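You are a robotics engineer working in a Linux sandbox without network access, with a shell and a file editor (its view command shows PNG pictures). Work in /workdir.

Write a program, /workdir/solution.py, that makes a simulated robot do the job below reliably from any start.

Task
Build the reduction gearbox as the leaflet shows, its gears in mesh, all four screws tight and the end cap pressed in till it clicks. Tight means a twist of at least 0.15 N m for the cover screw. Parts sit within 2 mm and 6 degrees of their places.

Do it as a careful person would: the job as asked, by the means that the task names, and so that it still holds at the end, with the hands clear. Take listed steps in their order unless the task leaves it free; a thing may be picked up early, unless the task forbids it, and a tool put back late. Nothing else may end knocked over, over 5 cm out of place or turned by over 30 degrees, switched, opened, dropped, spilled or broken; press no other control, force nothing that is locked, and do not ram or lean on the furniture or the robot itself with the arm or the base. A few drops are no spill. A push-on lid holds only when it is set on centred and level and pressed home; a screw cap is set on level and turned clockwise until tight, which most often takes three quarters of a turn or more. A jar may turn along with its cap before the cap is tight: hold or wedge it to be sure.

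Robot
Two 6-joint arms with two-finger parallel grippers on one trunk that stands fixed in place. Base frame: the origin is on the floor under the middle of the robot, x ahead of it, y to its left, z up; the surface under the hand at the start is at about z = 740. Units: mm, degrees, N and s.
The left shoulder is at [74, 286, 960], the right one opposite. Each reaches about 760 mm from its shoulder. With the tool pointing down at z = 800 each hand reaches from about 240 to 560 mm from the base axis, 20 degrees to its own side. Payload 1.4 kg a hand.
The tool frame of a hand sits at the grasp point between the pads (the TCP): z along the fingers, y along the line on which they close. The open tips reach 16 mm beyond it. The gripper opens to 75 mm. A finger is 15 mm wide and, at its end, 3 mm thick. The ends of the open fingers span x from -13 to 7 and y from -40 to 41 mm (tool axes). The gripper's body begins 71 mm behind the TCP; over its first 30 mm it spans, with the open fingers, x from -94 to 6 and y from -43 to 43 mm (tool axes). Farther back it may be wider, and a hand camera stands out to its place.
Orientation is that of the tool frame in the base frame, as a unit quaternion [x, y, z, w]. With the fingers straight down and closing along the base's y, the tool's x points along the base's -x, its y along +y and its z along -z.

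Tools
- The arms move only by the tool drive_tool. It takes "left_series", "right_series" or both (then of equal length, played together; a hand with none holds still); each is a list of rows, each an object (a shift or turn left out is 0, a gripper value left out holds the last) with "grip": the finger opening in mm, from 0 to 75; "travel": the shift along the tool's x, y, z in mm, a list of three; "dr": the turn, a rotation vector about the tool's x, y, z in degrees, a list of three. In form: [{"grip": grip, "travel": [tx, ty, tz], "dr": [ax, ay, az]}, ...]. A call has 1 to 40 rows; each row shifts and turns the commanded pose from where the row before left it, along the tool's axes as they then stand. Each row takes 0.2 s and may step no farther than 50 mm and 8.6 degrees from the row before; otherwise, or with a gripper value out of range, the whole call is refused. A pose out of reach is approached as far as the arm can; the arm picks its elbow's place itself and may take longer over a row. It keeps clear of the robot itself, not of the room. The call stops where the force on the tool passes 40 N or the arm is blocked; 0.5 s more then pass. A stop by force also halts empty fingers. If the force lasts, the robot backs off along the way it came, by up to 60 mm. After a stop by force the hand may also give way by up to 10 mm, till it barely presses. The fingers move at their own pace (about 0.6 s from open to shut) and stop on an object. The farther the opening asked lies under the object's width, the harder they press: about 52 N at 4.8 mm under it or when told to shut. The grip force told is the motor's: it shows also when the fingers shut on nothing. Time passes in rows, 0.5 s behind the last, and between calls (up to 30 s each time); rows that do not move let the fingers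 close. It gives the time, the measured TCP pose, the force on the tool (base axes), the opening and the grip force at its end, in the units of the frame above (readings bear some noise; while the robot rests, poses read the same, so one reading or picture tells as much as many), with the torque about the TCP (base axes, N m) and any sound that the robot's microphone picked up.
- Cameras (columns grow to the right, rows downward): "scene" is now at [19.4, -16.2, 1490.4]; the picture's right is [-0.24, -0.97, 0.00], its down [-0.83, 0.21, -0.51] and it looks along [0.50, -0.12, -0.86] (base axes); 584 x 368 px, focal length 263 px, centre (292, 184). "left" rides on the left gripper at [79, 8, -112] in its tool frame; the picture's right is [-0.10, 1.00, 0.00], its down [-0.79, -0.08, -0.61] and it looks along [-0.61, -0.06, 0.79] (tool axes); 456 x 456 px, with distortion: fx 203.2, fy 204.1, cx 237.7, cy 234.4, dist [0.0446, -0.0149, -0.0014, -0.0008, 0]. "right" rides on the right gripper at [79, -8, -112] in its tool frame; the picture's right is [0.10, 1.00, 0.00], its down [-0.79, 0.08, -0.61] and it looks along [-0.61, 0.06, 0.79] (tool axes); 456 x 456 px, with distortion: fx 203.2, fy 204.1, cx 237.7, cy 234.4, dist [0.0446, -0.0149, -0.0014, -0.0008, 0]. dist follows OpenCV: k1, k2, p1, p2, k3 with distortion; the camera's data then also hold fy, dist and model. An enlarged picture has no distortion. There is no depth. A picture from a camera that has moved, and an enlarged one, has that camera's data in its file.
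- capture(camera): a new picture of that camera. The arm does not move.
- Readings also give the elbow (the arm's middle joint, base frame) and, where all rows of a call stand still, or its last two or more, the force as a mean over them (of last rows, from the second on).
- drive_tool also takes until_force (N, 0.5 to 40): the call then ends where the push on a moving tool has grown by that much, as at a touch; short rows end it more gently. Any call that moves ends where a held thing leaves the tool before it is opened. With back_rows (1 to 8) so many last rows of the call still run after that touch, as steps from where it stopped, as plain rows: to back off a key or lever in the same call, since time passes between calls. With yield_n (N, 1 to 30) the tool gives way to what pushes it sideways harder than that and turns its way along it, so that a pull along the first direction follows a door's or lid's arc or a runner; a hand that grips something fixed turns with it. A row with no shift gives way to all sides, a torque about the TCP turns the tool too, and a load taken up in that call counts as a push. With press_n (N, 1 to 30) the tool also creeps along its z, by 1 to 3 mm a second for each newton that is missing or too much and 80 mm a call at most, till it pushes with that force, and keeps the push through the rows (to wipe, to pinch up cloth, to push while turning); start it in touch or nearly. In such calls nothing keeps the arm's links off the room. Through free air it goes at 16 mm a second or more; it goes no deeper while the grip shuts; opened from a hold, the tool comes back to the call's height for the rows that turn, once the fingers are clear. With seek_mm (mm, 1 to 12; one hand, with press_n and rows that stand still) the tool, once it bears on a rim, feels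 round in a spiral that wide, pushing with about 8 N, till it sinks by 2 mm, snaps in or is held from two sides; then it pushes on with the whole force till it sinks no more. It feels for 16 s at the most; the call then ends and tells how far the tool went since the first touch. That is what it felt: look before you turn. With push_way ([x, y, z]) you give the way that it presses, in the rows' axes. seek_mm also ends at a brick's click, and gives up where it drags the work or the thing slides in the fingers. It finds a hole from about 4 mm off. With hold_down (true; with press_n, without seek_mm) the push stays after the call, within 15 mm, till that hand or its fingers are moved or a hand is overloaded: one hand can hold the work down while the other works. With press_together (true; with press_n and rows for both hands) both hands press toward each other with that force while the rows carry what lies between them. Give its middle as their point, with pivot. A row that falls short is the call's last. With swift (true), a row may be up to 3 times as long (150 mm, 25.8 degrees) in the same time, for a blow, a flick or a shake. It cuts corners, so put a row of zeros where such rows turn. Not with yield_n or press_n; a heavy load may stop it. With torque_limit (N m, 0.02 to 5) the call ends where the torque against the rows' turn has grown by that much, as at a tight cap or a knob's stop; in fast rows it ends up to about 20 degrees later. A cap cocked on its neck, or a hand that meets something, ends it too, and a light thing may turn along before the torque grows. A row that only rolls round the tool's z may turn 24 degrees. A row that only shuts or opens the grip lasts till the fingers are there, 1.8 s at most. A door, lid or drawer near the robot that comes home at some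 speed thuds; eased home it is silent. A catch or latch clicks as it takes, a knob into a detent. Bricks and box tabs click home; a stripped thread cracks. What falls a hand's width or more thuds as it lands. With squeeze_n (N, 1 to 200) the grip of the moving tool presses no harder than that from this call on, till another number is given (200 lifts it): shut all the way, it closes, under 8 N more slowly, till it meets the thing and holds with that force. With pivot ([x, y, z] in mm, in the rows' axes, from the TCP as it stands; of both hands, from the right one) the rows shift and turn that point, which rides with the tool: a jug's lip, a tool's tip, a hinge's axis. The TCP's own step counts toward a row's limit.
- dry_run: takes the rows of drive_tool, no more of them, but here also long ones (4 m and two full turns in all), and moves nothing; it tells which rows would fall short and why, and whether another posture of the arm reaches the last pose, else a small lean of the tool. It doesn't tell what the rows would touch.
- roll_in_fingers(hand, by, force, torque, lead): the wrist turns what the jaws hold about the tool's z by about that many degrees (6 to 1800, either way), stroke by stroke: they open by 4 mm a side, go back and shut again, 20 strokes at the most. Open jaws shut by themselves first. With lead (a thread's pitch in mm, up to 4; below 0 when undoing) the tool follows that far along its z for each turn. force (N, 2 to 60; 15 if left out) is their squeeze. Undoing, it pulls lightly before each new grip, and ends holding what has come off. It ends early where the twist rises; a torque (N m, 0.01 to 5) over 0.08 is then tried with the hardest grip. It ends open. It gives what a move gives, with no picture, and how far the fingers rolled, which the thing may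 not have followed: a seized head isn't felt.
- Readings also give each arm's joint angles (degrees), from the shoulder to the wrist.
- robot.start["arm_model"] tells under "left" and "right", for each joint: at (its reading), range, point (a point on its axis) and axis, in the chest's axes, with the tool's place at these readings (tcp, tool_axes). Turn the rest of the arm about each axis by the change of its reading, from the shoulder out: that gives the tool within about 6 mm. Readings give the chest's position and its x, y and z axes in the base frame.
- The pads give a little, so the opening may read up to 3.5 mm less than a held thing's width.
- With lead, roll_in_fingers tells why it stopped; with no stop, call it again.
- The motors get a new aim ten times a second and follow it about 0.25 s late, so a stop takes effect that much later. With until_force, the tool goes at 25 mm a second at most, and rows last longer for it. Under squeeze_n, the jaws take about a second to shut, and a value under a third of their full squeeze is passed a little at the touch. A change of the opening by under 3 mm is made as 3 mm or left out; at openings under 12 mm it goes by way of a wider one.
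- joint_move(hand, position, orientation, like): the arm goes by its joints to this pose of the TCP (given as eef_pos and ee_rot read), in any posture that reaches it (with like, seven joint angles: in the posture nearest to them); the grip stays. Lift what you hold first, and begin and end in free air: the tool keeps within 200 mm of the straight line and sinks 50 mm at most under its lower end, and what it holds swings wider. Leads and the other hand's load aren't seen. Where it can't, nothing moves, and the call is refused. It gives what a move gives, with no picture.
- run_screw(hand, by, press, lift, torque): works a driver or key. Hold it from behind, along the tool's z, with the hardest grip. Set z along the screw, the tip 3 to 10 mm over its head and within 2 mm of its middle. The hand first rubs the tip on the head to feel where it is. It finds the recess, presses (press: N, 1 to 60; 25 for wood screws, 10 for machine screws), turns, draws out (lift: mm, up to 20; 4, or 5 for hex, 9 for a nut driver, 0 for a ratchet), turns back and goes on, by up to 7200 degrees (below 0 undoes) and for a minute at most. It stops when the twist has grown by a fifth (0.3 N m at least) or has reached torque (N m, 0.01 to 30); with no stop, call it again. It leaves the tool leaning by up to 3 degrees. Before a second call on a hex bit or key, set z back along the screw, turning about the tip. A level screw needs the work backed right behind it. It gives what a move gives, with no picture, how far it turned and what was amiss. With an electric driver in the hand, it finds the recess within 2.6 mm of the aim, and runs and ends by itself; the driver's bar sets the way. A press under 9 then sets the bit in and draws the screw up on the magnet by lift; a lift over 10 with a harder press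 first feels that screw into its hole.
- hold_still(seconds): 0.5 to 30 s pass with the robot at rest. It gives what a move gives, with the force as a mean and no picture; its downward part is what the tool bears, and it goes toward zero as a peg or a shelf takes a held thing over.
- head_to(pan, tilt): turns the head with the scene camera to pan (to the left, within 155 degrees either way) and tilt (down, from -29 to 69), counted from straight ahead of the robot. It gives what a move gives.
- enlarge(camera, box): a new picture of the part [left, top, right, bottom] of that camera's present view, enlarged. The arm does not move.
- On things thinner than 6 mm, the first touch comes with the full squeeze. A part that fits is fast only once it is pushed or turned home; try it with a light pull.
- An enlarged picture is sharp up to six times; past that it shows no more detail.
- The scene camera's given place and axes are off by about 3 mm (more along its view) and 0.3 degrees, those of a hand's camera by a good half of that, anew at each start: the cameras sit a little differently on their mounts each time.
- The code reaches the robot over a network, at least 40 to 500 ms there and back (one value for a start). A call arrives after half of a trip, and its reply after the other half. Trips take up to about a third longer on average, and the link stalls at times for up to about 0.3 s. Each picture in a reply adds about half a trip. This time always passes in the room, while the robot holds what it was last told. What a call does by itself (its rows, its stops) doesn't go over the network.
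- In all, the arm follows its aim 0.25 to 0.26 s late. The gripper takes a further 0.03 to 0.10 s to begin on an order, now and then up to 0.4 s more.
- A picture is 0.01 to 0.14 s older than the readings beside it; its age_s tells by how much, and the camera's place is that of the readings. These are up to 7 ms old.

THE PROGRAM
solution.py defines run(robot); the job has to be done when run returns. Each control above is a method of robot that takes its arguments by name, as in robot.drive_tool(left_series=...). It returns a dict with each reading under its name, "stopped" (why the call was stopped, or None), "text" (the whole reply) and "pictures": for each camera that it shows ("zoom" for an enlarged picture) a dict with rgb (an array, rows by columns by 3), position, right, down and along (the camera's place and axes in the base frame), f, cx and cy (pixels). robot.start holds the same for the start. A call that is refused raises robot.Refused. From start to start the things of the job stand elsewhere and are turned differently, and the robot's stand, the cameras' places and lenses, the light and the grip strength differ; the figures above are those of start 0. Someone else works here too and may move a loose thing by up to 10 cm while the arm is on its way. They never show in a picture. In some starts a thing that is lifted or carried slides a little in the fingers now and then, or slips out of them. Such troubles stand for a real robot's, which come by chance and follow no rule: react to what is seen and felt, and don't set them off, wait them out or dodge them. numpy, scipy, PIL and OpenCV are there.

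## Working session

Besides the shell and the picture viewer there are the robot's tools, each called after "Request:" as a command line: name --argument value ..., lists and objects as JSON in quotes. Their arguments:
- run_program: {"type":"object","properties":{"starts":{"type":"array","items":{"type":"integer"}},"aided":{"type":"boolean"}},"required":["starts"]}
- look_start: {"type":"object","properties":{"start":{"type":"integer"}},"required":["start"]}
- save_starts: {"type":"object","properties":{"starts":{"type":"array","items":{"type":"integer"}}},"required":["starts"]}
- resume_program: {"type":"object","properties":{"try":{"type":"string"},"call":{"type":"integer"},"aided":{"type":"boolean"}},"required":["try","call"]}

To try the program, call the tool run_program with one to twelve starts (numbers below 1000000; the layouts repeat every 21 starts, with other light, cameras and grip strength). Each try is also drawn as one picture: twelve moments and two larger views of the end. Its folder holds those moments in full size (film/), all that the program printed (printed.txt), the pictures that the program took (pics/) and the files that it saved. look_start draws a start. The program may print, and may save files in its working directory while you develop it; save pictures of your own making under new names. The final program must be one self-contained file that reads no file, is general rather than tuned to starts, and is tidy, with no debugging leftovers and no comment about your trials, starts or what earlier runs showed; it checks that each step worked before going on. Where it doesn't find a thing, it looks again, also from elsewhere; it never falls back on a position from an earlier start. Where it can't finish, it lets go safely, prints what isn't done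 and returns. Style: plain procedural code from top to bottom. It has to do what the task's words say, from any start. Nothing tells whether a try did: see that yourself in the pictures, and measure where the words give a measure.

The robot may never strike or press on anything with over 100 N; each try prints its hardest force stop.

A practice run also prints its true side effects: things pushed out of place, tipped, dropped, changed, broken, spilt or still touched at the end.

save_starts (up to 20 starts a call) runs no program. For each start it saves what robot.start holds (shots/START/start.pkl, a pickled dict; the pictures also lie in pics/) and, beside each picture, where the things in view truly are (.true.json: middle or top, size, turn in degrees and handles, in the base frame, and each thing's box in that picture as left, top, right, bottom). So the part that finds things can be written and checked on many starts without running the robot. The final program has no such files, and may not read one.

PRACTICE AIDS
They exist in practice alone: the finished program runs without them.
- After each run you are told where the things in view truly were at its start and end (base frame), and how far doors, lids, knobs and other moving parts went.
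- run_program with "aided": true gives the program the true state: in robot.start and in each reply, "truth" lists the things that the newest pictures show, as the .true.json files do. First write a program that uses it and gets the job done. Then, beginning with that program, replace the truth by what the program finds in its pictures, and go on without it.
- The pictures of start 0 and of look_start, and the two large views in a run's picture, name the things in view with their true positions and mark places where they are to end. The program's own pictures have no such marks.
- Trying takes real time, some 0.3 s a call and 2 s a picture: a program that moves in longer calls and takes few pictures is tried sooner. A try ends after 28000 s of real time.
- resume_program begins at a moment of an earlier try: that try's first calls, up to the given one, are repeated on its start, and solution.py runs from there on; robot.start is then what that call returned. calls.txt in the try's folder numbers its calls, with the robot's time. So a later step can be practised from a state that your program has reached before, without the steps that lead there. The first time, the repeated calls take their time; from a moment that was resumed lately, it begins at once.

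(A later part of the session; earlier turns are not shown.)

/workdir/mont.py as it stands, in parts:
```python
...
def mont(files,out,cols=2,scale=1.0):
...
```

View /workdir/v/a.png

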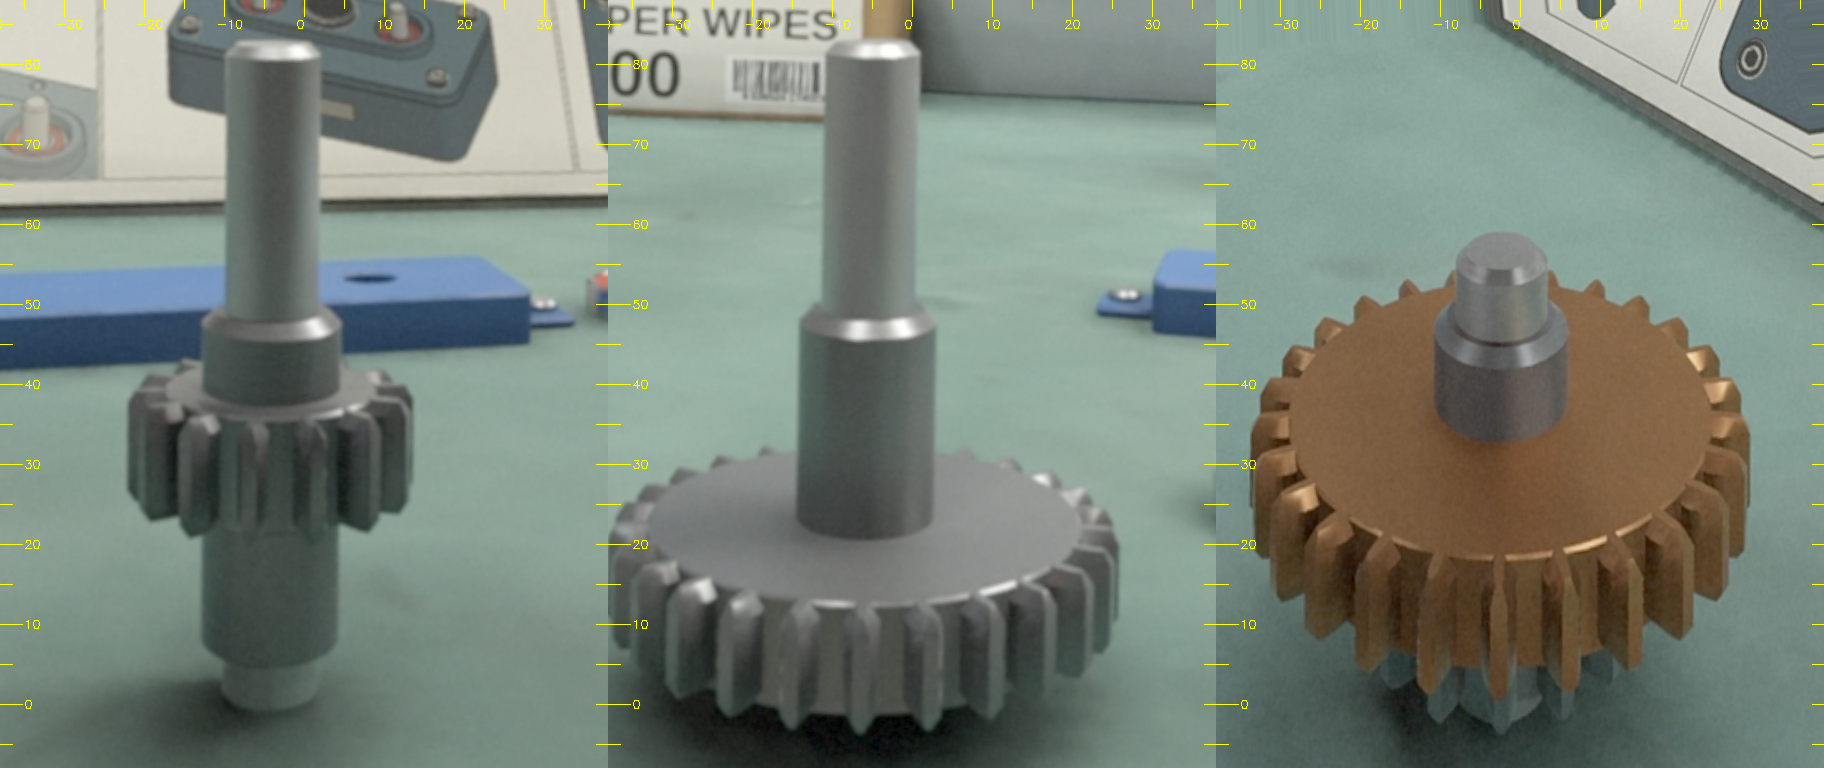

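View /workdir/v/b.png

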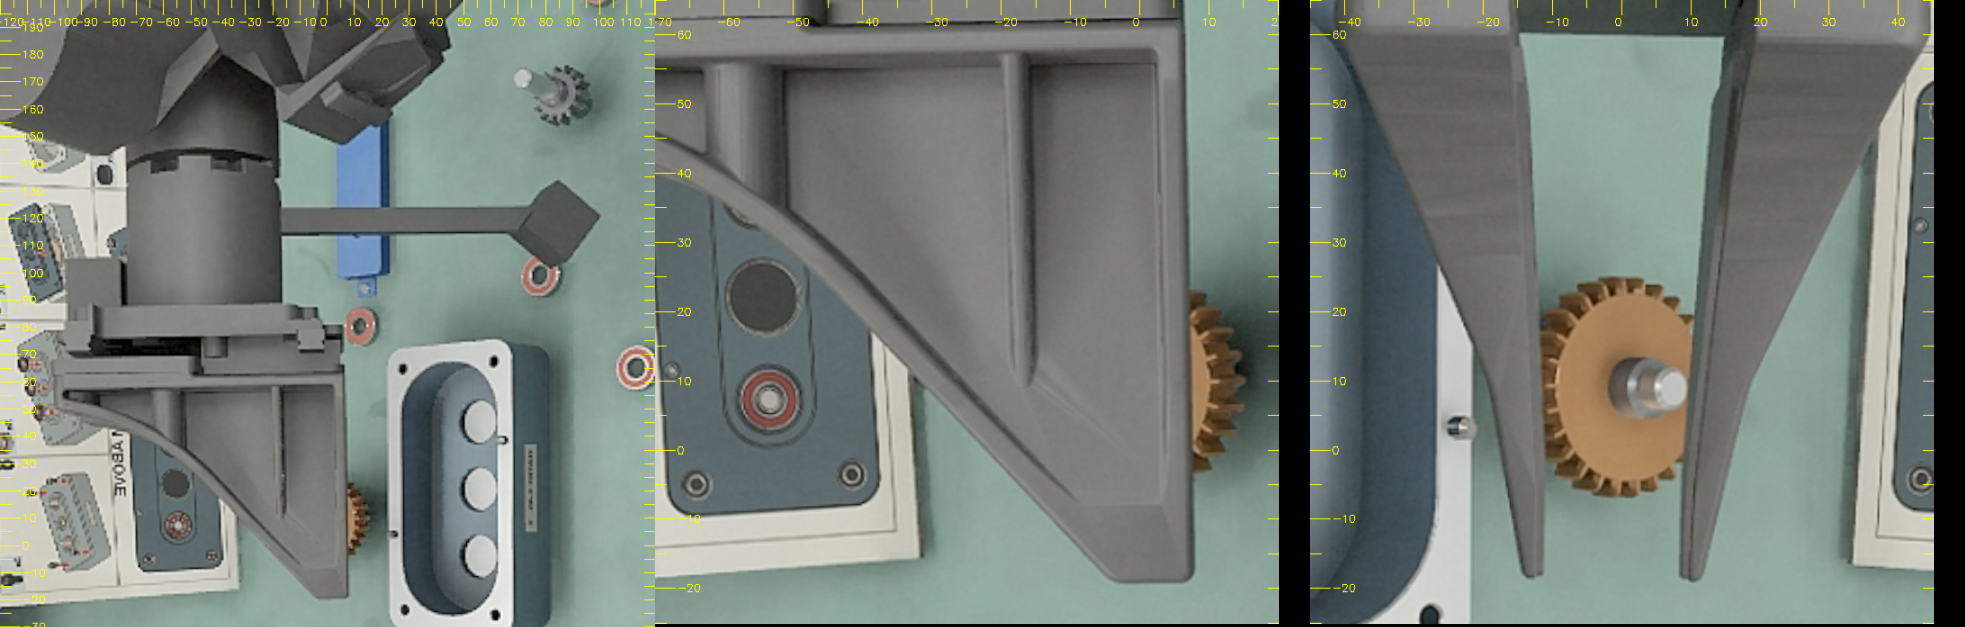

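```bash
cd /workdir; ls; cat head.py; cat kin.py; cat vis0.py
```

```text
arm0.py
fits23.pkl
fits24.pkl
fits44.pkl
head.py
kin.py
kin0.py
mont.py
pics
runs
shape.py
shots
solution.py
start0
t1.py
t2.py
t3.py
t4.py
t5.py
v
vis0.py
import numpy as np, time, pickle
from scipy.spatial.transform import Rotation as Rot
X,Y,Z=np.eye(3)
D=np.diag([-1.,1,-1])
def rot(axis,deg):
    return Rot.from_rotvec(np.radians(deg)*np.asarray(axis,float)/np.linalg.norm(axis)).as_matrix()
def ori(yaw,tilt=0): return rot(Z,yaw)@rot(Y,-tilt)@D
def proj(p,P):
    d=np.array(P,float)-p['position']
    return np.array([d@p['right'],d@p['down']])/(d@p['along'])*p['f']+[p['cx'],p['cy']]
def pose(r,h): return np.array(r[h+'_eef_pos']),Rot.from_quat(r[h+'_ee_rot']).as_matrix()
def rows_to(p0,R0,p1,R1,step=30):
    w=np.degrees(Rot.from_matrix(R0.T@R1).as_rotvec())
    n=int(max(1,np.ceil(np.linalg.norm(p1-p0)/step),np.ceil(np.linalg.norm(w)/8)))
    rows=[];R=R0
    for i in range(n):
        rows.append({'travel':(R.T@(p1-p0)/n).tolist(),'dr':(w/n).tolist()})
        R=R@Rot.from_rotvec(np.radians(w/n)).as_matrix()
    return rows
import numpy as np
from scipy.spatial.transform import Rotation as Rot
SIDE={'left':1,'right':-1}
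def rot(axis,deg):
    return Rot.from_rotvec(np.radians(deg)*np.asarray(axis,float)/np.linalg.norm(axis)).as_matrix()
X,Y,Z=np.eye(3)
LIM=np.array([[-148,173],[-88,118],[2,175],[-88,88],[2,178],[-118,118]],float)
def fk(h,q):
    s=SIDE[h]
    R=rot(Z,-s*q[0]); p=np.array([60,300*s,960.])+R@[20,0,0]
    R=R@rot(Y,q[1]); p=p+R@[0,0,264]
    R=R@rot(Y,q[2]); p=p+R@[-60,0,245]
    R=R@rot(Y,q[3]); p=p+R@[0,0,73.9]
    R=R@rot(X,-s*(q[4]-90))
    R=R@rot(Z,-s*q[5])
    return p+R@[44.2,0,166.3],R
def ik(h,p,R):
    s=SIDE[h]
    w=p-R@[44.2,0,166.3]-[60,300*s,960]
    a=np.arctan2(w[1],w[0])
    L=rot(Z,np.degrees(a)).T@R
    z=L[:,2]
    yaw=np.arcsin(np.clip(-z[1],-1,1)); pitch=np.arctan2(z[0],z[2])%(2*np.pi)
    M=(rot(Y,np.degrees(pitch))@rot(X,np.degrees(yaw))).T@L
    roll=np.arctan2(M[1,0],M[0,0])
    r=np.hypot(w[0],w[1])-20-73.9*np.sin(pitch); v=w[2]-73.9*np.cos(pitch)
    d=np.hypot(r,v); f=np.hypot(60,245)
    if d>264+f-1e-6: return None,264+f-d
    bend=np.arccos(np.clip((d*d-264**2-f*f)/(2*264*f),-1,1))
    q2=np.arctan2(r,v)-np.arctan2(f*np.sin(bend),264+f*np.cos(bend))
    q3=bend+np.arctan2(60,245)
    q=np.degrees([-s*a,q2,q3,pitch-q2-q3,np.pi/2-s*yaw,-s*roll])
    return q,264+f-d
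if __name__=='__main__':
    import pickle,json
    for s in range(3):
        st=pickle.load(open('shots/%d/start.pkl'%s,'rb'))
        for h in SIDE:
            q=np.delete(st['arm_model'][h]['at'],2)
            p,R=fk(h,q); print(p.round(1),st[h+'_eef_pos'],np.degrees(Rot.from_matrix(R.T@np.array(st['arm_model'][h]['tool_axes']).T).as_rotvec()).round(2), ik(h,p,R)[0]-q)
    D=np.diag([-1.,1,-1])
    for s in range(20):
        d=json.load(open('shots/%d/pics/000_scene.true.json'%s))
        out=[]
        for t in d['things']:
            c=np.array(t['centre'],float); c[2]=t['foot_top_z'][1]+8
            best=None
            for tilt in range(0,90,2):
                for h in SIDE:
                    a=np.degrees(np.arctan2(c[1]-300*SIDE[h],c[0]-60))
                    q,m=ik(h,c,rot(Z,a)@rot(Y,-tilt)@D)
                    if q is not None and m>8 and (q>LIM[:,0]).all() and (q<LIM[:,1]).all(): best=(h[0],tilt);break
                if best:break
            if not best or best[1]>0: out.append(t['name'].replace('gearbox ','').replace('sealed ','')+':'+str(best and best[0]+str(best[1])))
        print(s,', '.join(out))
import numpy as np, cv2
from scipy.spatial.transform import Rotation as Rot
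X,Y,Z=np.eye(3)
def rot(axis,deg): return Rot.from_rotvec(np.radians(deg)*np.asarray(axis,float)/np.linalg.norm(axis)).as_matrix()
def frame(p=(0,0,0),R=np.eye(3)):
    T=np.eye(4);T[:3,:3]=R;T[:3,3]=p;return T
inv=np.linalg.inv
def apply(T,P): return np.asarray(P,float)@T[:3,:3].T+T[:3,3]
def twist(v): return frame(v[:3],Rot.from_rotvec(np.radians(v[3:])).as_matrix())
def untwist(T): return np.r_[T[:3,3],np.degrees(Rot.from_matrix(T[:3,:3]).as_rotvec())]
def camframe(p):
    R=Rot.from_matrix(np.column_stack([p['right'],p['down'],p['along']])).as_matrix()
    return frame(p['position'],R)
def pix(p,C): return C[...,:2]/C[...,2:]*p['f']+[p['cx']-.5,p['cy']-.5]
def outline(cx,cy,hx,hy,r,z,step=2.0):
    P=[];N=[]
    for k,(sx,sy) in enumerate(((1,1),(-1,1),(-1,-1),(1,-1))):
        n=max(4,int(r*1.57/step)); a=(k+(np.arange(n)+.5)/n)*np.pi/2
        u=np.c_[np.cos(a),np.sin(a)]; c=np.array([sx*(hx-r),sy*(hy-r)])
        P.append(c+r*u);N.append(u)
        e=np.array([np.cos((k+1)*np.pi/2),np.sin((k+1)*np.pi/2)]).round(); L=2*((hx if k%2==0 else hy)-r); n=int(L/step)
        if n:
            P.append(c+r*e+np.outer((np.arange(n)+.5)/n*L,[-e[1],e[0]]));N.append(np.tile(e,(n,1)))
    P=np.vstack(P)+[cx,cy];N=np.vstack(N)
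    return np.c_[P,np.full(len(P),z)],np.c_[-N[:,1],N[:,0],np.zeros(len(N))]
def sdbox(P,b):
    cx,cy,hx,hy,r,z0,z1=b
    qx=np.abs(P[...,0]-cx)-hx+r;qy=np.abs(P[...,1]-cy)-hy+r
    d=np.hypot(np.maximum(qx,0),np.maximum(qy,0))+np.minimum(np.maximum(qx,qy),0)-r
    return np.maximum(d,np.maximum(z0-P[...,2],P[...,2]-z1))
def sd(m,P):
    d=np.min([sdbox(P,b) for b in m['solids']],0)
    for b in m.get('cuts',()): d=np.maximum(d,-sdbox(P,b))
    return d
def edges(m,eye):
    P=[];T=[];S=[];G=[]
    for g,e in enumerate(m['edges']):
        p,t=outline(*e[:6],step=m.get('step',2)); P.append(p);T.append(t);S.append(np.full(len(p),e[6]));G.append(np.full(len(p),g))
    for g,(cx,cy,r,z0,z1) in enumerate(m.get('rods',())):
        v=eye[:2]-[cx,cy]; d=np.linalg.norm(v)
        if d<1.2*r: continue
        for s in (1,-1):
            a=np.arctan2(v[1],v[0])+s*np.arccos(r/d); z=np.arange(z0+.7,z1-.5,m.get('step',2))
            P.append(np.c_[np.full(len(z),cx+r*np.cos(a)),np.full(len(z),cy+r*np.sin(a)),z]);T.append(np.tile([0,0,s],(len(z),1)));S.append(np.zeros(len(z)));G.append(np.full(len(z),100+g))
    P,T,S,G=np.vstack(P),np.vstack(T),np.concatenate(S),np.concatenate(G)
    u=eye-P;u/=np.linalg.norm(u,axis=1)[:,None]
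    ts=np.r_[0.8,1.6,2.6,np.arange(4,100,3.)]
    k=sd(m,P[:,None]+ts[:,None]*u[:,None]).min(1)>-0.05
    return P[k],T[k],S[k],G[k]
def project(pic,T,P,Tn):
    C=apply(T,P);uv=pix(pic,C);t=pix(pic,apply(T,P+.1*Tn))-uv;t/=np.linalg.norm(t,axis=1)[:,None]+1e-12
    return C,uv,np.c_[-t[:,1],t[:,0]]
def sample(im,uv): 
    s=uv.shape[:-1]; u=uv.reshape(s[0],-1,2).astype('f4')
    return cv2.remap(im,u[...,0],u[...,1],cv2.INTER_LINEAR,borderMode=cv2.BORDER_REPLICATE).reshape(s+im.shape[2:])
def seek(im,uv,n,S,w):
    d=np.arange(-w-1.5,w+1.6,.5); t=np.c_[-n[:,1],n[:,0]]
    prof=sum(sample(im,uv[:,None]+d[None,:,None]*n[:,None]+k*t[:,None]) for k in (-1,0,1))/3
    g=(prof[:,2:]-prof[:,:-2]);d=d[1:-1]
    mag=np.linalg.norm(g,axis=2); mag[(g.sum(2)*S[:,None])>0]=0
    pk=(mag[:,1:-1]>=mag[:,:-2])&(mag[:,1:-1]>mag[:,2:])
    sc=pk*np.sqrt(mag[:,1:-1])*np.exp(-.5*(d[1:-1]/(.7*w))**2)
    i=sc.argmax(1)+1;r=np.arange(len(i));a,b,c=mag[r,i-1],mag[r,i],mag[r,i+1]
    off=d[i]+.25*(a-c)/np.minimum(a-2*b+c,-1e-6)
    return off,b*(sc.max(1)>0)
def coarse(pic,m,T,reach,rolls=(0,),scales=(1,)):
    P,Tn,S,G=edges(m,inv(T)[:3,3]);C,uv,n=project(pic,T,P,Tn)
    k=max(1,len(P)//200);uv,n,S=uv[::k],n[::k],S[::k]
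    im=cv2.GaussianBlur(pic['rgb'].astype('f4'),(0,0),2.0)
    gx=cv2.Sobel(im,-1,1,0)/8;gy=cv2.Sobel(im,-1,0,1)/8
    H,W=im.shape[:2];st=2;R=int(reach//st);pad=2*R*st+2
    gx,gy=[np.pad(g,((pad,pad),(pad,pad),(0,0))) for g in (gx,gy)]
    c=uv.mean(0);best=(-1,)
    for roll in rolls:
      for s in scales:
        Q=rot(Z,roll)[:2,:2];u=np.round((uv-c)@Q.T*s+c).astype(int);nn=n@Q.T;acc=np.zeros((2*R+1,2*R+1),'f4')
        for (x,y),(a,b),sg in zip(u,nn,S):
            if -R*st<x<W+R*st and -R*st<y<H+R*st:
                sl=np.s_[y+pad-R*st:y+pad+R*st+1:st,x+pad-R*st:x+pad+R*st+1:st]
                g=gx[sl]*a+gy[sl]*b;e=np.abs(g).sum(2) if sg==0 else -sg*g.sum(2)
                acc+=np.clip(e-.5*np.abs(gx[sl]*b-gy[sl]*a).sum(2),0,20)
        j=np.unravel_index(acc.argmax(),acc.shape)
        if acc[j]>best[0]: best=(acc[j],roll,s,(np.array(j[::-1])-R)*st)
    _,roll,s,sh=best
    ray=lambda u:(lambda v:v/np.linalg.norm(v))(np.r_[(u-[pic['cx'],pic['cy']])/pic['f'],1])
    a,b=ray(c),ray(c+sh);Q=Rot.align_vectors([b],[a])[0].as_matrix()@rot(a,roll)
    T=frame(R=Q)@T;T[:3,3]/=s
    return T
def jac(pic,T,P,C,n):
    g=np.c_[n,-(n*C[:,:2]).sum(1)/C[:,2]]*(pic['f']/C[:,2:]);g=g@T[:3,:3]
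    return np.c_[g,np.cross(P,g)*np.pi/180]
def fit(pic,m,T,widths=(10,6,4,2.5,2.5),sig=(20,20,20,10,10,10),full=False):
    im=cv2.GaussianBlur(pic['rgb'].astype('f4'),(0,0),.7);H,W=im.shape[:2];T0=T;Pr=np.diag(1/np.square(sig))
    for w in widths:
        P,Tn,S,G=edges(m,inv(T)[:3,3]);C,uv,n=project(pic,T,P,Tn)
        k=(uv>3).all(1)&(uv[:,0]<W-4)&(uv[:,1]<H-4);P,Tn,S,G,uv,n=P[k],Tn[k],S[k],G[k],uv[k],n[k]
        off,mag=seek(im,uv,n,S,w);tgt=uv+off[:,None]*n;wt=np.clip(mag/25,0,1)*(mag>4)
        for it in range(4):
            C=apply(T,P);e=((tgt-pix(pic,C))*n).sum(1);J=jac(pic,T,P,C,n)
            ww=wt/(1+(e/(w*.25))**2)**2
            A=J.T@(J*ww[:,None])+Pr;T=T@twist(np.linalg.solve(A,J.T@(ww*e)+Pr@untwist(inv(T)@T0)))
    good=(np.abs(e)<1)&(wt>0)
    if full: return T,good.mean(),dict(P=P,Tn=Tn,G=G,tgt=tgt,n=n,w=ww,e=e)
    return T,good.mean()
def draw(pic,m,T,k=2):
    im=cv2.resize(pic['rgb'][:,:,::-1],None,fx=k,fy=k,interpolation=cv2.INTER_CUBIC)
    P=edges(m,inv(T)[:3,3])[0]
    for u in (pix(pic,apply(T,P))+.5)*k-.5: cv2.circle(im,tuple((u*16).astype(int)),10,(0,255,255),-1,cv2.LINE_AA,4)
    return im
def ring(x,y,r,z,s=0): return (x,y,r,r,r,z,s)
def cyl(x,y,r,z0,z1): return (x,y,r,r,r,z0,z1)
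```

```bash
cd /workdir; cat kin0.py; cat arm0.py; cat shape.py; cat t5.py; cat mont.py; cat solution.py
```

```text
import numpy as np
from scipy.spatial.transform import Rotation as Rot
SIDE={'left':1,'right':-1}
def rot(axis,deg):
    return Rot.from_rotvec(np.radians(deg)*np.asarray(axis,float)/np.linalg.norm(axis)).as_matrix()
X,Y,Z=np.eye(3)
LIM=np.array([[-148,173],[-88,118],[2,175],[-88,88],[2,178],[-118,118]],float)
def fk(h,q):
    s=SIDE[h]
    R=rot(Z,-s*q[0]); p=np.array([60,300*s,960.])+R@[20,0,0]
    R=R@rot(Y,q[1]); p=p+R@[0,0,264]
    R=R@rot(Y,q[2]); p=p+R@[-60,0,245]
    R=R@rot(Y,q[3]); p=p+R@[0,0,73.9]
    R=R@rot(X,-s*(q[4]-90))
    R=R@rot(Z,-s*q[5])
    return p+R@[44.2,0,166.3],R
def ik(h,p,R):
    s=SIDE[h]
    w=p-R@[44.2,0,166.3]-[60,300*s,960]
    a=np.arctan2(w[1],w[0])
    L=rot(Z,np.degrees(a)).T@R
    z=L[:,2]
    yaw=np.arcsin(np.clip(-z[1],-1,1)); pitch=np.arctan2(z[0],z[2])%(2*np.pi)
    M=(rot(Y,np.degrees(pitch))@rot(X,np.degrees(yaw))).T@L
    roll=np.arctan2(M[1,0],M[0,0])
    r=np.hypot(w[0],w[1])-20-73.9*np.sin(pitch); v=w[2]-73.9*np.cos(pitch)
    d=np.hypot(r,v); f=np.hypot(60,245)
    if d>264+f-1e-6: return None,264+f-d
    bend=np.arccos(np.clip((d*d-264**2-f*f)/(2*264*f),-1,1))
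    q2=np.arctan2(r,v)-np.arctan2(f*np.sin(bend),264+f*np.cos(bend))
    q3=bend+np.arctan2(60,245)
    q=np.degrees([-s*a,q2,q3,pitch-q2-q3,np.pi/2-s*yaw,-s*roll])
    return q,264+f-d
from vis0 import *
import pickle
from scipy.optimize import least_squares
SIDE={'left':1,'right':-1}
def chain(h,q):
    s=SIDE[h];ax=[];pt=[]
    p=np.array([60,300*s,960.]);ax.append(-s*Z);pt.append(p)
    R=rot(Z,-s*q[0]); p=p+R@[20,0,0];ax.append(R@Y);pt.append(p)
    R=R@rot(Y,q[1]); p=p+R@[0,0,264];ax.append(R@Y);pt.append(p)
    R=R@rot(Y,q[2]); p=p+R@[-60,0,245];ax.append(R@Y);pt.append(p)
    R=R@rot(Y,q[3]); p=p+R@[0,0,73.9];ax.append(-s*R@X);pt.append(p)
    R=R@rot(X,-s*(q[4]-90));ax.append(-s*R@Z);pt.append(p)
    R=R@rot(Z,-s*q[5])
    return frame(p+R@[44.2,0,166.3],R),np.array(ax),np.array(pt)
def torques(h,q):
    T,ax,pt=chain(h,q)
    ms=[(1,1.47,(pt[1]+pt[2])/2),(2,.98,(pt[2]+pt[3])/2),(3,.47,(pt[3]+pt[4])/2),(5,1.1,apply(T,[-42,0,-110]))]
    return np.array([sum(ax[j]@np.cross((c-pt[j])/1000,[0,0,-9.81*m]) for k,m,c in ms if k>=j) for j in range(6)])
from vis0 import *
def refine(make,p,free,views,iters=3,w=2.5,verbose=True,sig=(20,20,20,10,10,10)):
    "views: list of [pic,T]; shape refinement with the poses marginalised"
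    for it in range(iters):
        m=make(p);A=np.eye(len(free))*1e-2;b=np.zeros(len(free));qs=[]
        for v in views:
            pic=v[0];T,q,f=fit(pic,m,v[1],(w*1.6,w,w),sig,full=True);v[1]=T;qs.append(q)
            C=apply(T,f['P']);J=jac(pic,T,f['P'],C,f['n']);K=np.zeros((len(C),len(free)))
            for k,name in enumerate(free):
                p2=dict(p);p2[name]+=.05;m2=make(p2)
                for g in np.unique(f['G']):
                    i=f['G']==g;P=f['P'][i];Tn=f['Tn'][i]
                    if g<100:
                        e,e2=m['edges'][g],m2['edges'][g]
                        if e==e2: continue
                        N=np.c_[Tn[:,1],-Tn[:,0],0*Tn[:,0]]
                        dn=-(sdbox(P,tuple(e2[:5])+(-1e3,1e3))-sdbox(P,tuple(e[:5])+(-1e3,1e3)))
                        dP=N*dn[:,None]+[0,0,e2[5]-e[5]]
                    else:
                        e,e2=m['rods'][g-100],m2['rods'][g-100]
                        dP=(P-[e[0],e[1],0])*[1,1,0]/e[2]*(e2[2]-e[2])+[e2[0]-e[0],e2[1]-e[1],0]
                    K[i,k]=(J[i,:3]*dP).sum(1)/.05
            Wt=f['w'][:,None];H=inv(J.T@(J*Wt)+np.diag(1/np.square(sig)));JK=J.T@(K*Wt)
            A+=K.T@(K*Wt)-JK.T@H@JK;b+=K.T@(f['w']*f['e'])-JK.T@H@(J.T@(f['w']*f['e']))
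        d=np.linalg.solve(A,b)
        for k,name in enumerate(free): p[name]=round(p[name]+d[k],3)
        if verbose: print('q %.2f'%np.mean(qs),{k:round(float(p[k]),2) for k in free})
    return p
from arm0 import *
from mont import mont
CAL={44:{'left':([-.3,-.67,-.13,.02,.38,.18],[-.27,.35,-3.07,-.05,.3,-.03],[0,.05,.15,-.03,-.05,0],[0,-.04,-.01,.19,-.06,-.19]),'right':([.89,-.68,.93,-1.36,.88,-1.68],[-2.53,2.13,1.94,.27,.14,-.09],[0,.06,-.11,.19,.11,0],[0,-.04,.05,.05,-.02,-.21])},
23:{'left':([-.47,-.08,-.4,.3,.17,.47],[-1.2,.07,-2.15,-.13,.48,-.01],[0,.02,.17,-.39,-.07,0],[0,0,-.02,.1,-.05,.23]),'right':([.92,-.47,.73,-1.23,.82,-1.82],[-.15,1.08,-2.61,.06,.12,-.1],[0,.05,-.1,.1,.11,0],[0,-.03,.04,.11,.05,-.29])}}
def truetool(s,v,h=None):
    h=h or v['hand'];o,c,sg,pl=map(np.array,CAL[s][h]);q=np.delete(v['q'],2);tau=torques(h,q);tool=frame(v['pos'],Rot.from_quat(v['quat']).as_matrix())
    return chain(h,q+o+sg*tau+pl*np.tanh(tau/.03))[0]@inv(chain(h,q)[0])@tool,tool
def truecam(s,v):
    T,tool=truetool(s,v);return T@twist(np.array(CAL[s][v['hand']][1]))@inv(tool)@camframe(v['pic'])
def plane(pic,C,o,ex,ey,xr,yr,res):
    xs=np.arange(*xr,res);ys=np.arange(yr[1],yr[0],-res)
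    im=sample(pic['rgb'],pix(pic,apply(inv(C),np.array(o)+xs[None,:,None]*ex+ys[:,None,None]*ey)))[:,:,::-1]
    im=(255*(im/255)**.6).astype('u1').copy()
    for y in range(-200,200,5):
        r=int((yr[1]-y)/res);cv2.line(im,(0,r),(12 if y%10 else 22,r),(0,255,255));cv2.line(im,(im.shape[1]-12,r),(im.shape[1],r),(0,255,255))
        if y%10==0:cv2.putText(im,str(y),(24,r+4),0,.4,(0,255,255))
    for x in range(-200,200,5):
        r=int((x-xr[0])/res);cv2.line(im,(r,0),(r,8 if x%10 else 16),(0,255,255))
        if x%10==0:cv2.putText(im,str(x),(r-8,28),0,.4,(0,255,255))
    return im
POS=dict(pinion=[427,246],output=[394,400],cluster=[612,-16],cap=[470,-126],bearing=[388,78],rack=[400,-228])
if __name__=='__main__':
    s=44;d=pickle.load(open('runs/009_start%d/parts.pkl'%s,'rb'));out=[]
    for n,k in (('pinion',0),('output',0),('cluster',1)):
        v=d[n][k];C=truecam(s,v);o=np.r_[POS[n],740];u=C[:3,3]-o;print(n,u);u[2]=0;u/=np.linalg.norm(u)
        out.append(plane(v['pic'],C,o,np.cross(Z,u),Z,(-38,38),(-8,88),.125))
    mont(out,'v/a.png',3,1);out=[]
    sc=d['side']['pics'];v=d['side'];T=truetool(s,v,'left')[0]
    out.append(plane(sc[0],camframe(sc[0]),T[:3,3],T[:3,0],-T[:3,2],(-120,120),(-30,200),.33))
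    out.append(plane(sc[1],camframe(sc[1]),apply(T,[0,-10,0]),T[:3,0],-T[:3,2],(-70,20),(-25,65),.13))
    sc=d['back']['pics'];v=d['back'];T=truetool(s,v,'left')[0]
    out.append(plane(sc[1],camframe(sc[1]),T[:3,3],T[:3,1],-T[:3,2],(-45,45),(-25,65),.13))
    mont(out,'v/b.png',3,.9)
import sys,cv2,numpy as np
def mont(files,out,cols=2,scale=1.0):
    ims=[cv2.imread(f) if isinstance(f,str) else f for f in files]
    ims=[cv2.resize(i,None,fx=scale,fy=scale,interpolation=cv2.INTER_CUBIC if scale>1 else cv2.INTER_AREA) for i in ims]
    h=max(i.shape[0] for i in ims); w=max(i.shape[1] for i in ims)
    rows=(len(ims)+cols-1)//cols
    M=np.zeros((rows*h,cols*w,3),np.uint8)
    for k,i in enumerate(ims):
        M[k//cols*h:k//cols*h+i.shape[0],k%cols*w:k%cols*w+i.shape[1]]=i
        if isinstance(files[k],str): cv2.putText(M,files[k].split('/')[-1][:-4],(k%cols*w+3,k//cols*h+12),0,0.4,(0,255,255),1)
    cv2.imwrite(out,M)
if __name__=='__main__':
    mont(sys.argv[4:],sys.argv[1],int(sys.argv[2]),float(sys.argv[3]))
import numpy as np, time, pickle
from scipy.spatial.transform import Rotation as Rot
X,Y,Z=np.eye(3)
D=np.diag([-1.,1,-1])
def rot(axis,deg):
    return Rot.from_rotvec(np.radians(deg)*np.asarray(axis,float)/np.linalg.norm(axis)).as_matrix()
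def ori(yaw,tilt=0): return rot(Z,yaw)@rot(Y,-tilt)@D
def proj(p,P):
    d=np.array(P,float)-p['position']
    return np.array([d@p['right'],d@p['down']])/(d@p['along'])*p['f']+[p['cx'],p['cy']]
def pose(r,h): return np.array(r[h+'_eef_pos']),Rot.from_quat(r[h+'_ee_rot']).as_matrix()
def rows_to(p0,R0,p1,R1,step=30):
    w=np.degrees(Rot.from_matrix(R0.T@R1).as_rotvec())
    n=int(max(1,np.ceil(np.linalg.norm(p1-p0)/step),np.ceil(np.linalg.norm(w)/8)))
    rows=[];R=R0
    for i in range(n):
        rows.append({'travel':(R.T@(p1-p0)/n).tolist(),'dr':(w/n).tolist()})
        R=R@Rot.from_rotvec(np.radians(w/n)).as_matrix()
    return rows
import numpy as np
from scipy.spatial.transform import Rotation as Rot
SIDE={'left':1,'right':-1}
def rot(axis,deg):
    return Rot.from_rotvec(np.radians(deg)*np.asarray(axis,float)/np.linalg.norm(axis)).as_matrix()
X,Y,Z=np.eye(3)
LIM=np.array([[-148,173],[-88,118],[2,175],[-88,88],[2,178],[-118,118]],float)
def fk(h,q):
    s=SIDE[h]
    R=rot(Z,-s*q[0]); p=np.array([60,300*s,960.])+R@[20,0,0]
    R=R@rot(Y,q[1]); p=p+R@[0,0,264]
    R=R@rot(Y,q[2]); p=p+R@[-60,0,245]
    R=R@rot(Y,q[3]); p=p+R@[0,0,73.9]
    R=R@rot(X,-s*(q[4]-90))
    R=R@rot(Z,-s*q[5])
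    return p+R@[44.2,0,166.3],R
def ik(h,p,R):
    s=SIDE[h]
    w=p-R@[44.2,0,166.3]-[60,300*s,960]
    a=np.arctan2(w[1],w[0])
    L=rot(Z,np.degrees(a)).T@R
    z=L[:,2]
    yaw=np.arcsin(np.clip(-z[1],-1,1)); pitch=np.arctan2(z[0],z[2])%(2*np.pi)
    M=(rot(Y,np.degrees(pitch))@rot(X,np.degrees(yaw))).T@L
    roll=np.arctan2(M[1,0],M[0,0])
    r=np.hypot(w[0],w[1])-20-73.9*np.sin(pitch); v=w[2]-73.9*np.cos(pitch)
    d=np.hypot(r,v); f=np.hypot(60,245)
    if d>264+f-1e-6: return None,264+f-d
    bend=np.arccos(np.clip((d*d-264**2-f*f)/(2*264*f),-1,1))
    q2=np.arctan2(r,v)-np.arctan2(f*np.sin(bend),264+f*np.cos(bend))
    q3=bend+np.arctan2(60,245)
    q=np.degrees([-s*a,q2,q3,pitch-q2-q3,np.pi/2-s*yaw,-s*roll])
    return q,264+f-d
def zoom(robot,p,cam,P,f):
    u,v=proj(p,P); H,W=p['rgb'].shape[:2]; k=p['f']/f
    u=np.clip(u,W/2*k,W-W/2*k); v=np.clip(v,H/2*k,H-H/2*k)
    r=robot.enlarge(camera=cam,box=[u-W/2*k,v-H/2*k,u+W/2*k,v+H/2*k])
    return r['pictures']['zoom']
def campose(h,p,R):
    s=SIDE[h]
    return dict(position=p+R@[79,8*s,-112],right=R@[-.1*s,.995,0],down=R@[-.787,-.079*s,-.612],along=R@[-.609,-.061*s,.791],f=203.2,cx=237.7,cy=234.4,rgb=np.zeros((456,456,1)))
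def ok(h,p,R):
    q,m=ik(h,p,R)
    return q is not None and m>3 and (q>LIM[:,0]+2).all() and (q<LIM[:,1]-2).all()
def go(robot,h,p,R):
    return robot.joint_move(hand=h,position=list(map(float,p)),orientation=Rot.from_matrix(R).as_quat().tolist())
def park(robot,h):
    s=SIDE[h]; return go(robot,h,[90,570*s,1000],ori(s*83))
def run(robot):
    for h in SIDE: park(robot,h)
    r=robot.head_to(pan=0,tilt=50)
    sc=robot.capture(camera='scene')['pictures']['scene']
    out={}
    r=robot.drive_tool(left_series=[{'grip':20}])
    P=np.array([330,-20,1130.]);v=P-sc['position'];v/=np.linalg.norm(v)
    z=np.array([0,-1.,0]);z-=v*(v@z);z/=np.linalg.norm(z)
    for name,R in (('side',np.column_stack([np.cross(v,z),v,z])),('side2',np.column_stack([-np.cross(v,z),-v,z])),('back',np.column_stack([v,np.cross(z,v),z]))):
        try: r=go(robot,'left',P,R)
        except robot.Refused as e: print(name,e);continue
        r=robot.hold_still(seconds=.5)
        out[name]=dict(pics=[zoom(robot,sc,'scene',P+R@[0,0,-70],600),zoom(robot,sc,'scene',P+R@[-25,0,-20],1700)],pos=r['left_eef_pos'],quat=r['left_ee_rot'],q=r['left_joint angles'])
    r=robot.drive_tool(left_series=[{'grip':75}])
    jobs=[('left','pinion',[427,246,780],105),('left','output',[394,400,780],105),('right','cluster',[612,-16,768],90),('right','cap',[470,-126,746],55),('left','bearing',[388,78,744],50),('right','screw',[330,-384,745],45),('right','rack',[400,-228,756],60),('right','cover',[719,-311,749],230)]
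    last='left'
    for h,name,c,size in jobs:
        c=np.array(c,float)
        if h!=last: park(robot,last)
        last=h
        head=np.degrees(np.arctan2(c[1]-300*SIDE[h],c[0]-60))
        for k,(da,tilt,off) in enumerate(((0,44,[-75,0,30]),(25,30,[-40,0,60]),(-25,30,[-40,0,60]),(0,20,[25,0,105]),(50,20,[0,0,90]))):
            for back in range(0,200,10):
                R=ori(head+da,tilt);P=c+rot(Z,head+da)@(np.array(off)-[back,0,0])
                if name=='cover': P[2]+=40
                if ok(h,P,R) and ok(h,P+[0,0,70],R): break
            else: print('no',name,k);continue
            try: r=go(robot,h,P+[0,0,70],R)
            except robot.Refused as e: print(name,k,e);continue
            r=robot.drive_tool(**{h+'_series':rows_to(P+[0,0,70],R,P,R)})
            cp=campose(h,P,R)
            pic=zoom(robot,cp,h,c,min(1250,400*np.linalg.norm(c-cp['position'])/size))
            out.setdefault(name,[]).append(dict(hand=h,pic=pic,q=r[h+'_joint angles'],pos=r[h+'_eef_pos'],quat=r[h+'_ee_rot']))
            r=robot.drive_tool(**{h+'_series':rows_to(P,R,P+[0,0,70],R)})
    park(robot,'right')
    for h in SIDE:
        go(robot,h,[350,300*SIDE[h],950],ori(0,0))
        for g in (75,50,25,12,0):
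            r=robot.drive_tool(**{h+'_series':[{'grip':g}]})
            out.setdefault('fingers',[]).append(dict(hand=h,pic=robot.enlarge(camera=h,box=[152,170,322,340])['pictures']['zoom'],pos=r[h+'_eef_pos'],quat=r[h+'_ee_rot'],opening=r[h+'_opening']))
    pickle.dump(out,open('parts.pkl','wb'))
```

```bash
cd /workdir; ls v; cat > t6.py <<'E'
import pickle,cv2,numpy as np
from mont import mont
d=pickle.load(open('runs/009_start44/parts.pkl','rb'))
for k,v in d.items(): print(k,len(v))
ims=[]
for n in ('pinion','output','cluster','cap'):
    for v in d[n][:5]: ims.append(v['pic']['rgb'][:,:,::-1].copy())
    while len(ims)%5: ims.append(np.zeros((456,456,3),'u1'))
mont(ims,'v/a.png',5,.75)
ims=[]
for n in ('bearing','screw','rack','cover'):
    for v in d[n][:5]: ims.append(v['pic']['rgb'][:,:,::-1].copy())
    while len(ims)%5: ims.append(np.zeros((456,456,3),'u1'))
mont(ims,'v/b.png',5,.75)
mont([v['pic']['rgb'][:,:,::-1].copy() for v in d['fingers']],'v/c.png',5,.75)
E
python t6.py
```

```text
a.png
b.png
side 4
back 4
pinion 5
output 5
cluster 4
cap 5
bearing 5
screw 4
rack 5
cover 4
fingers 10
```

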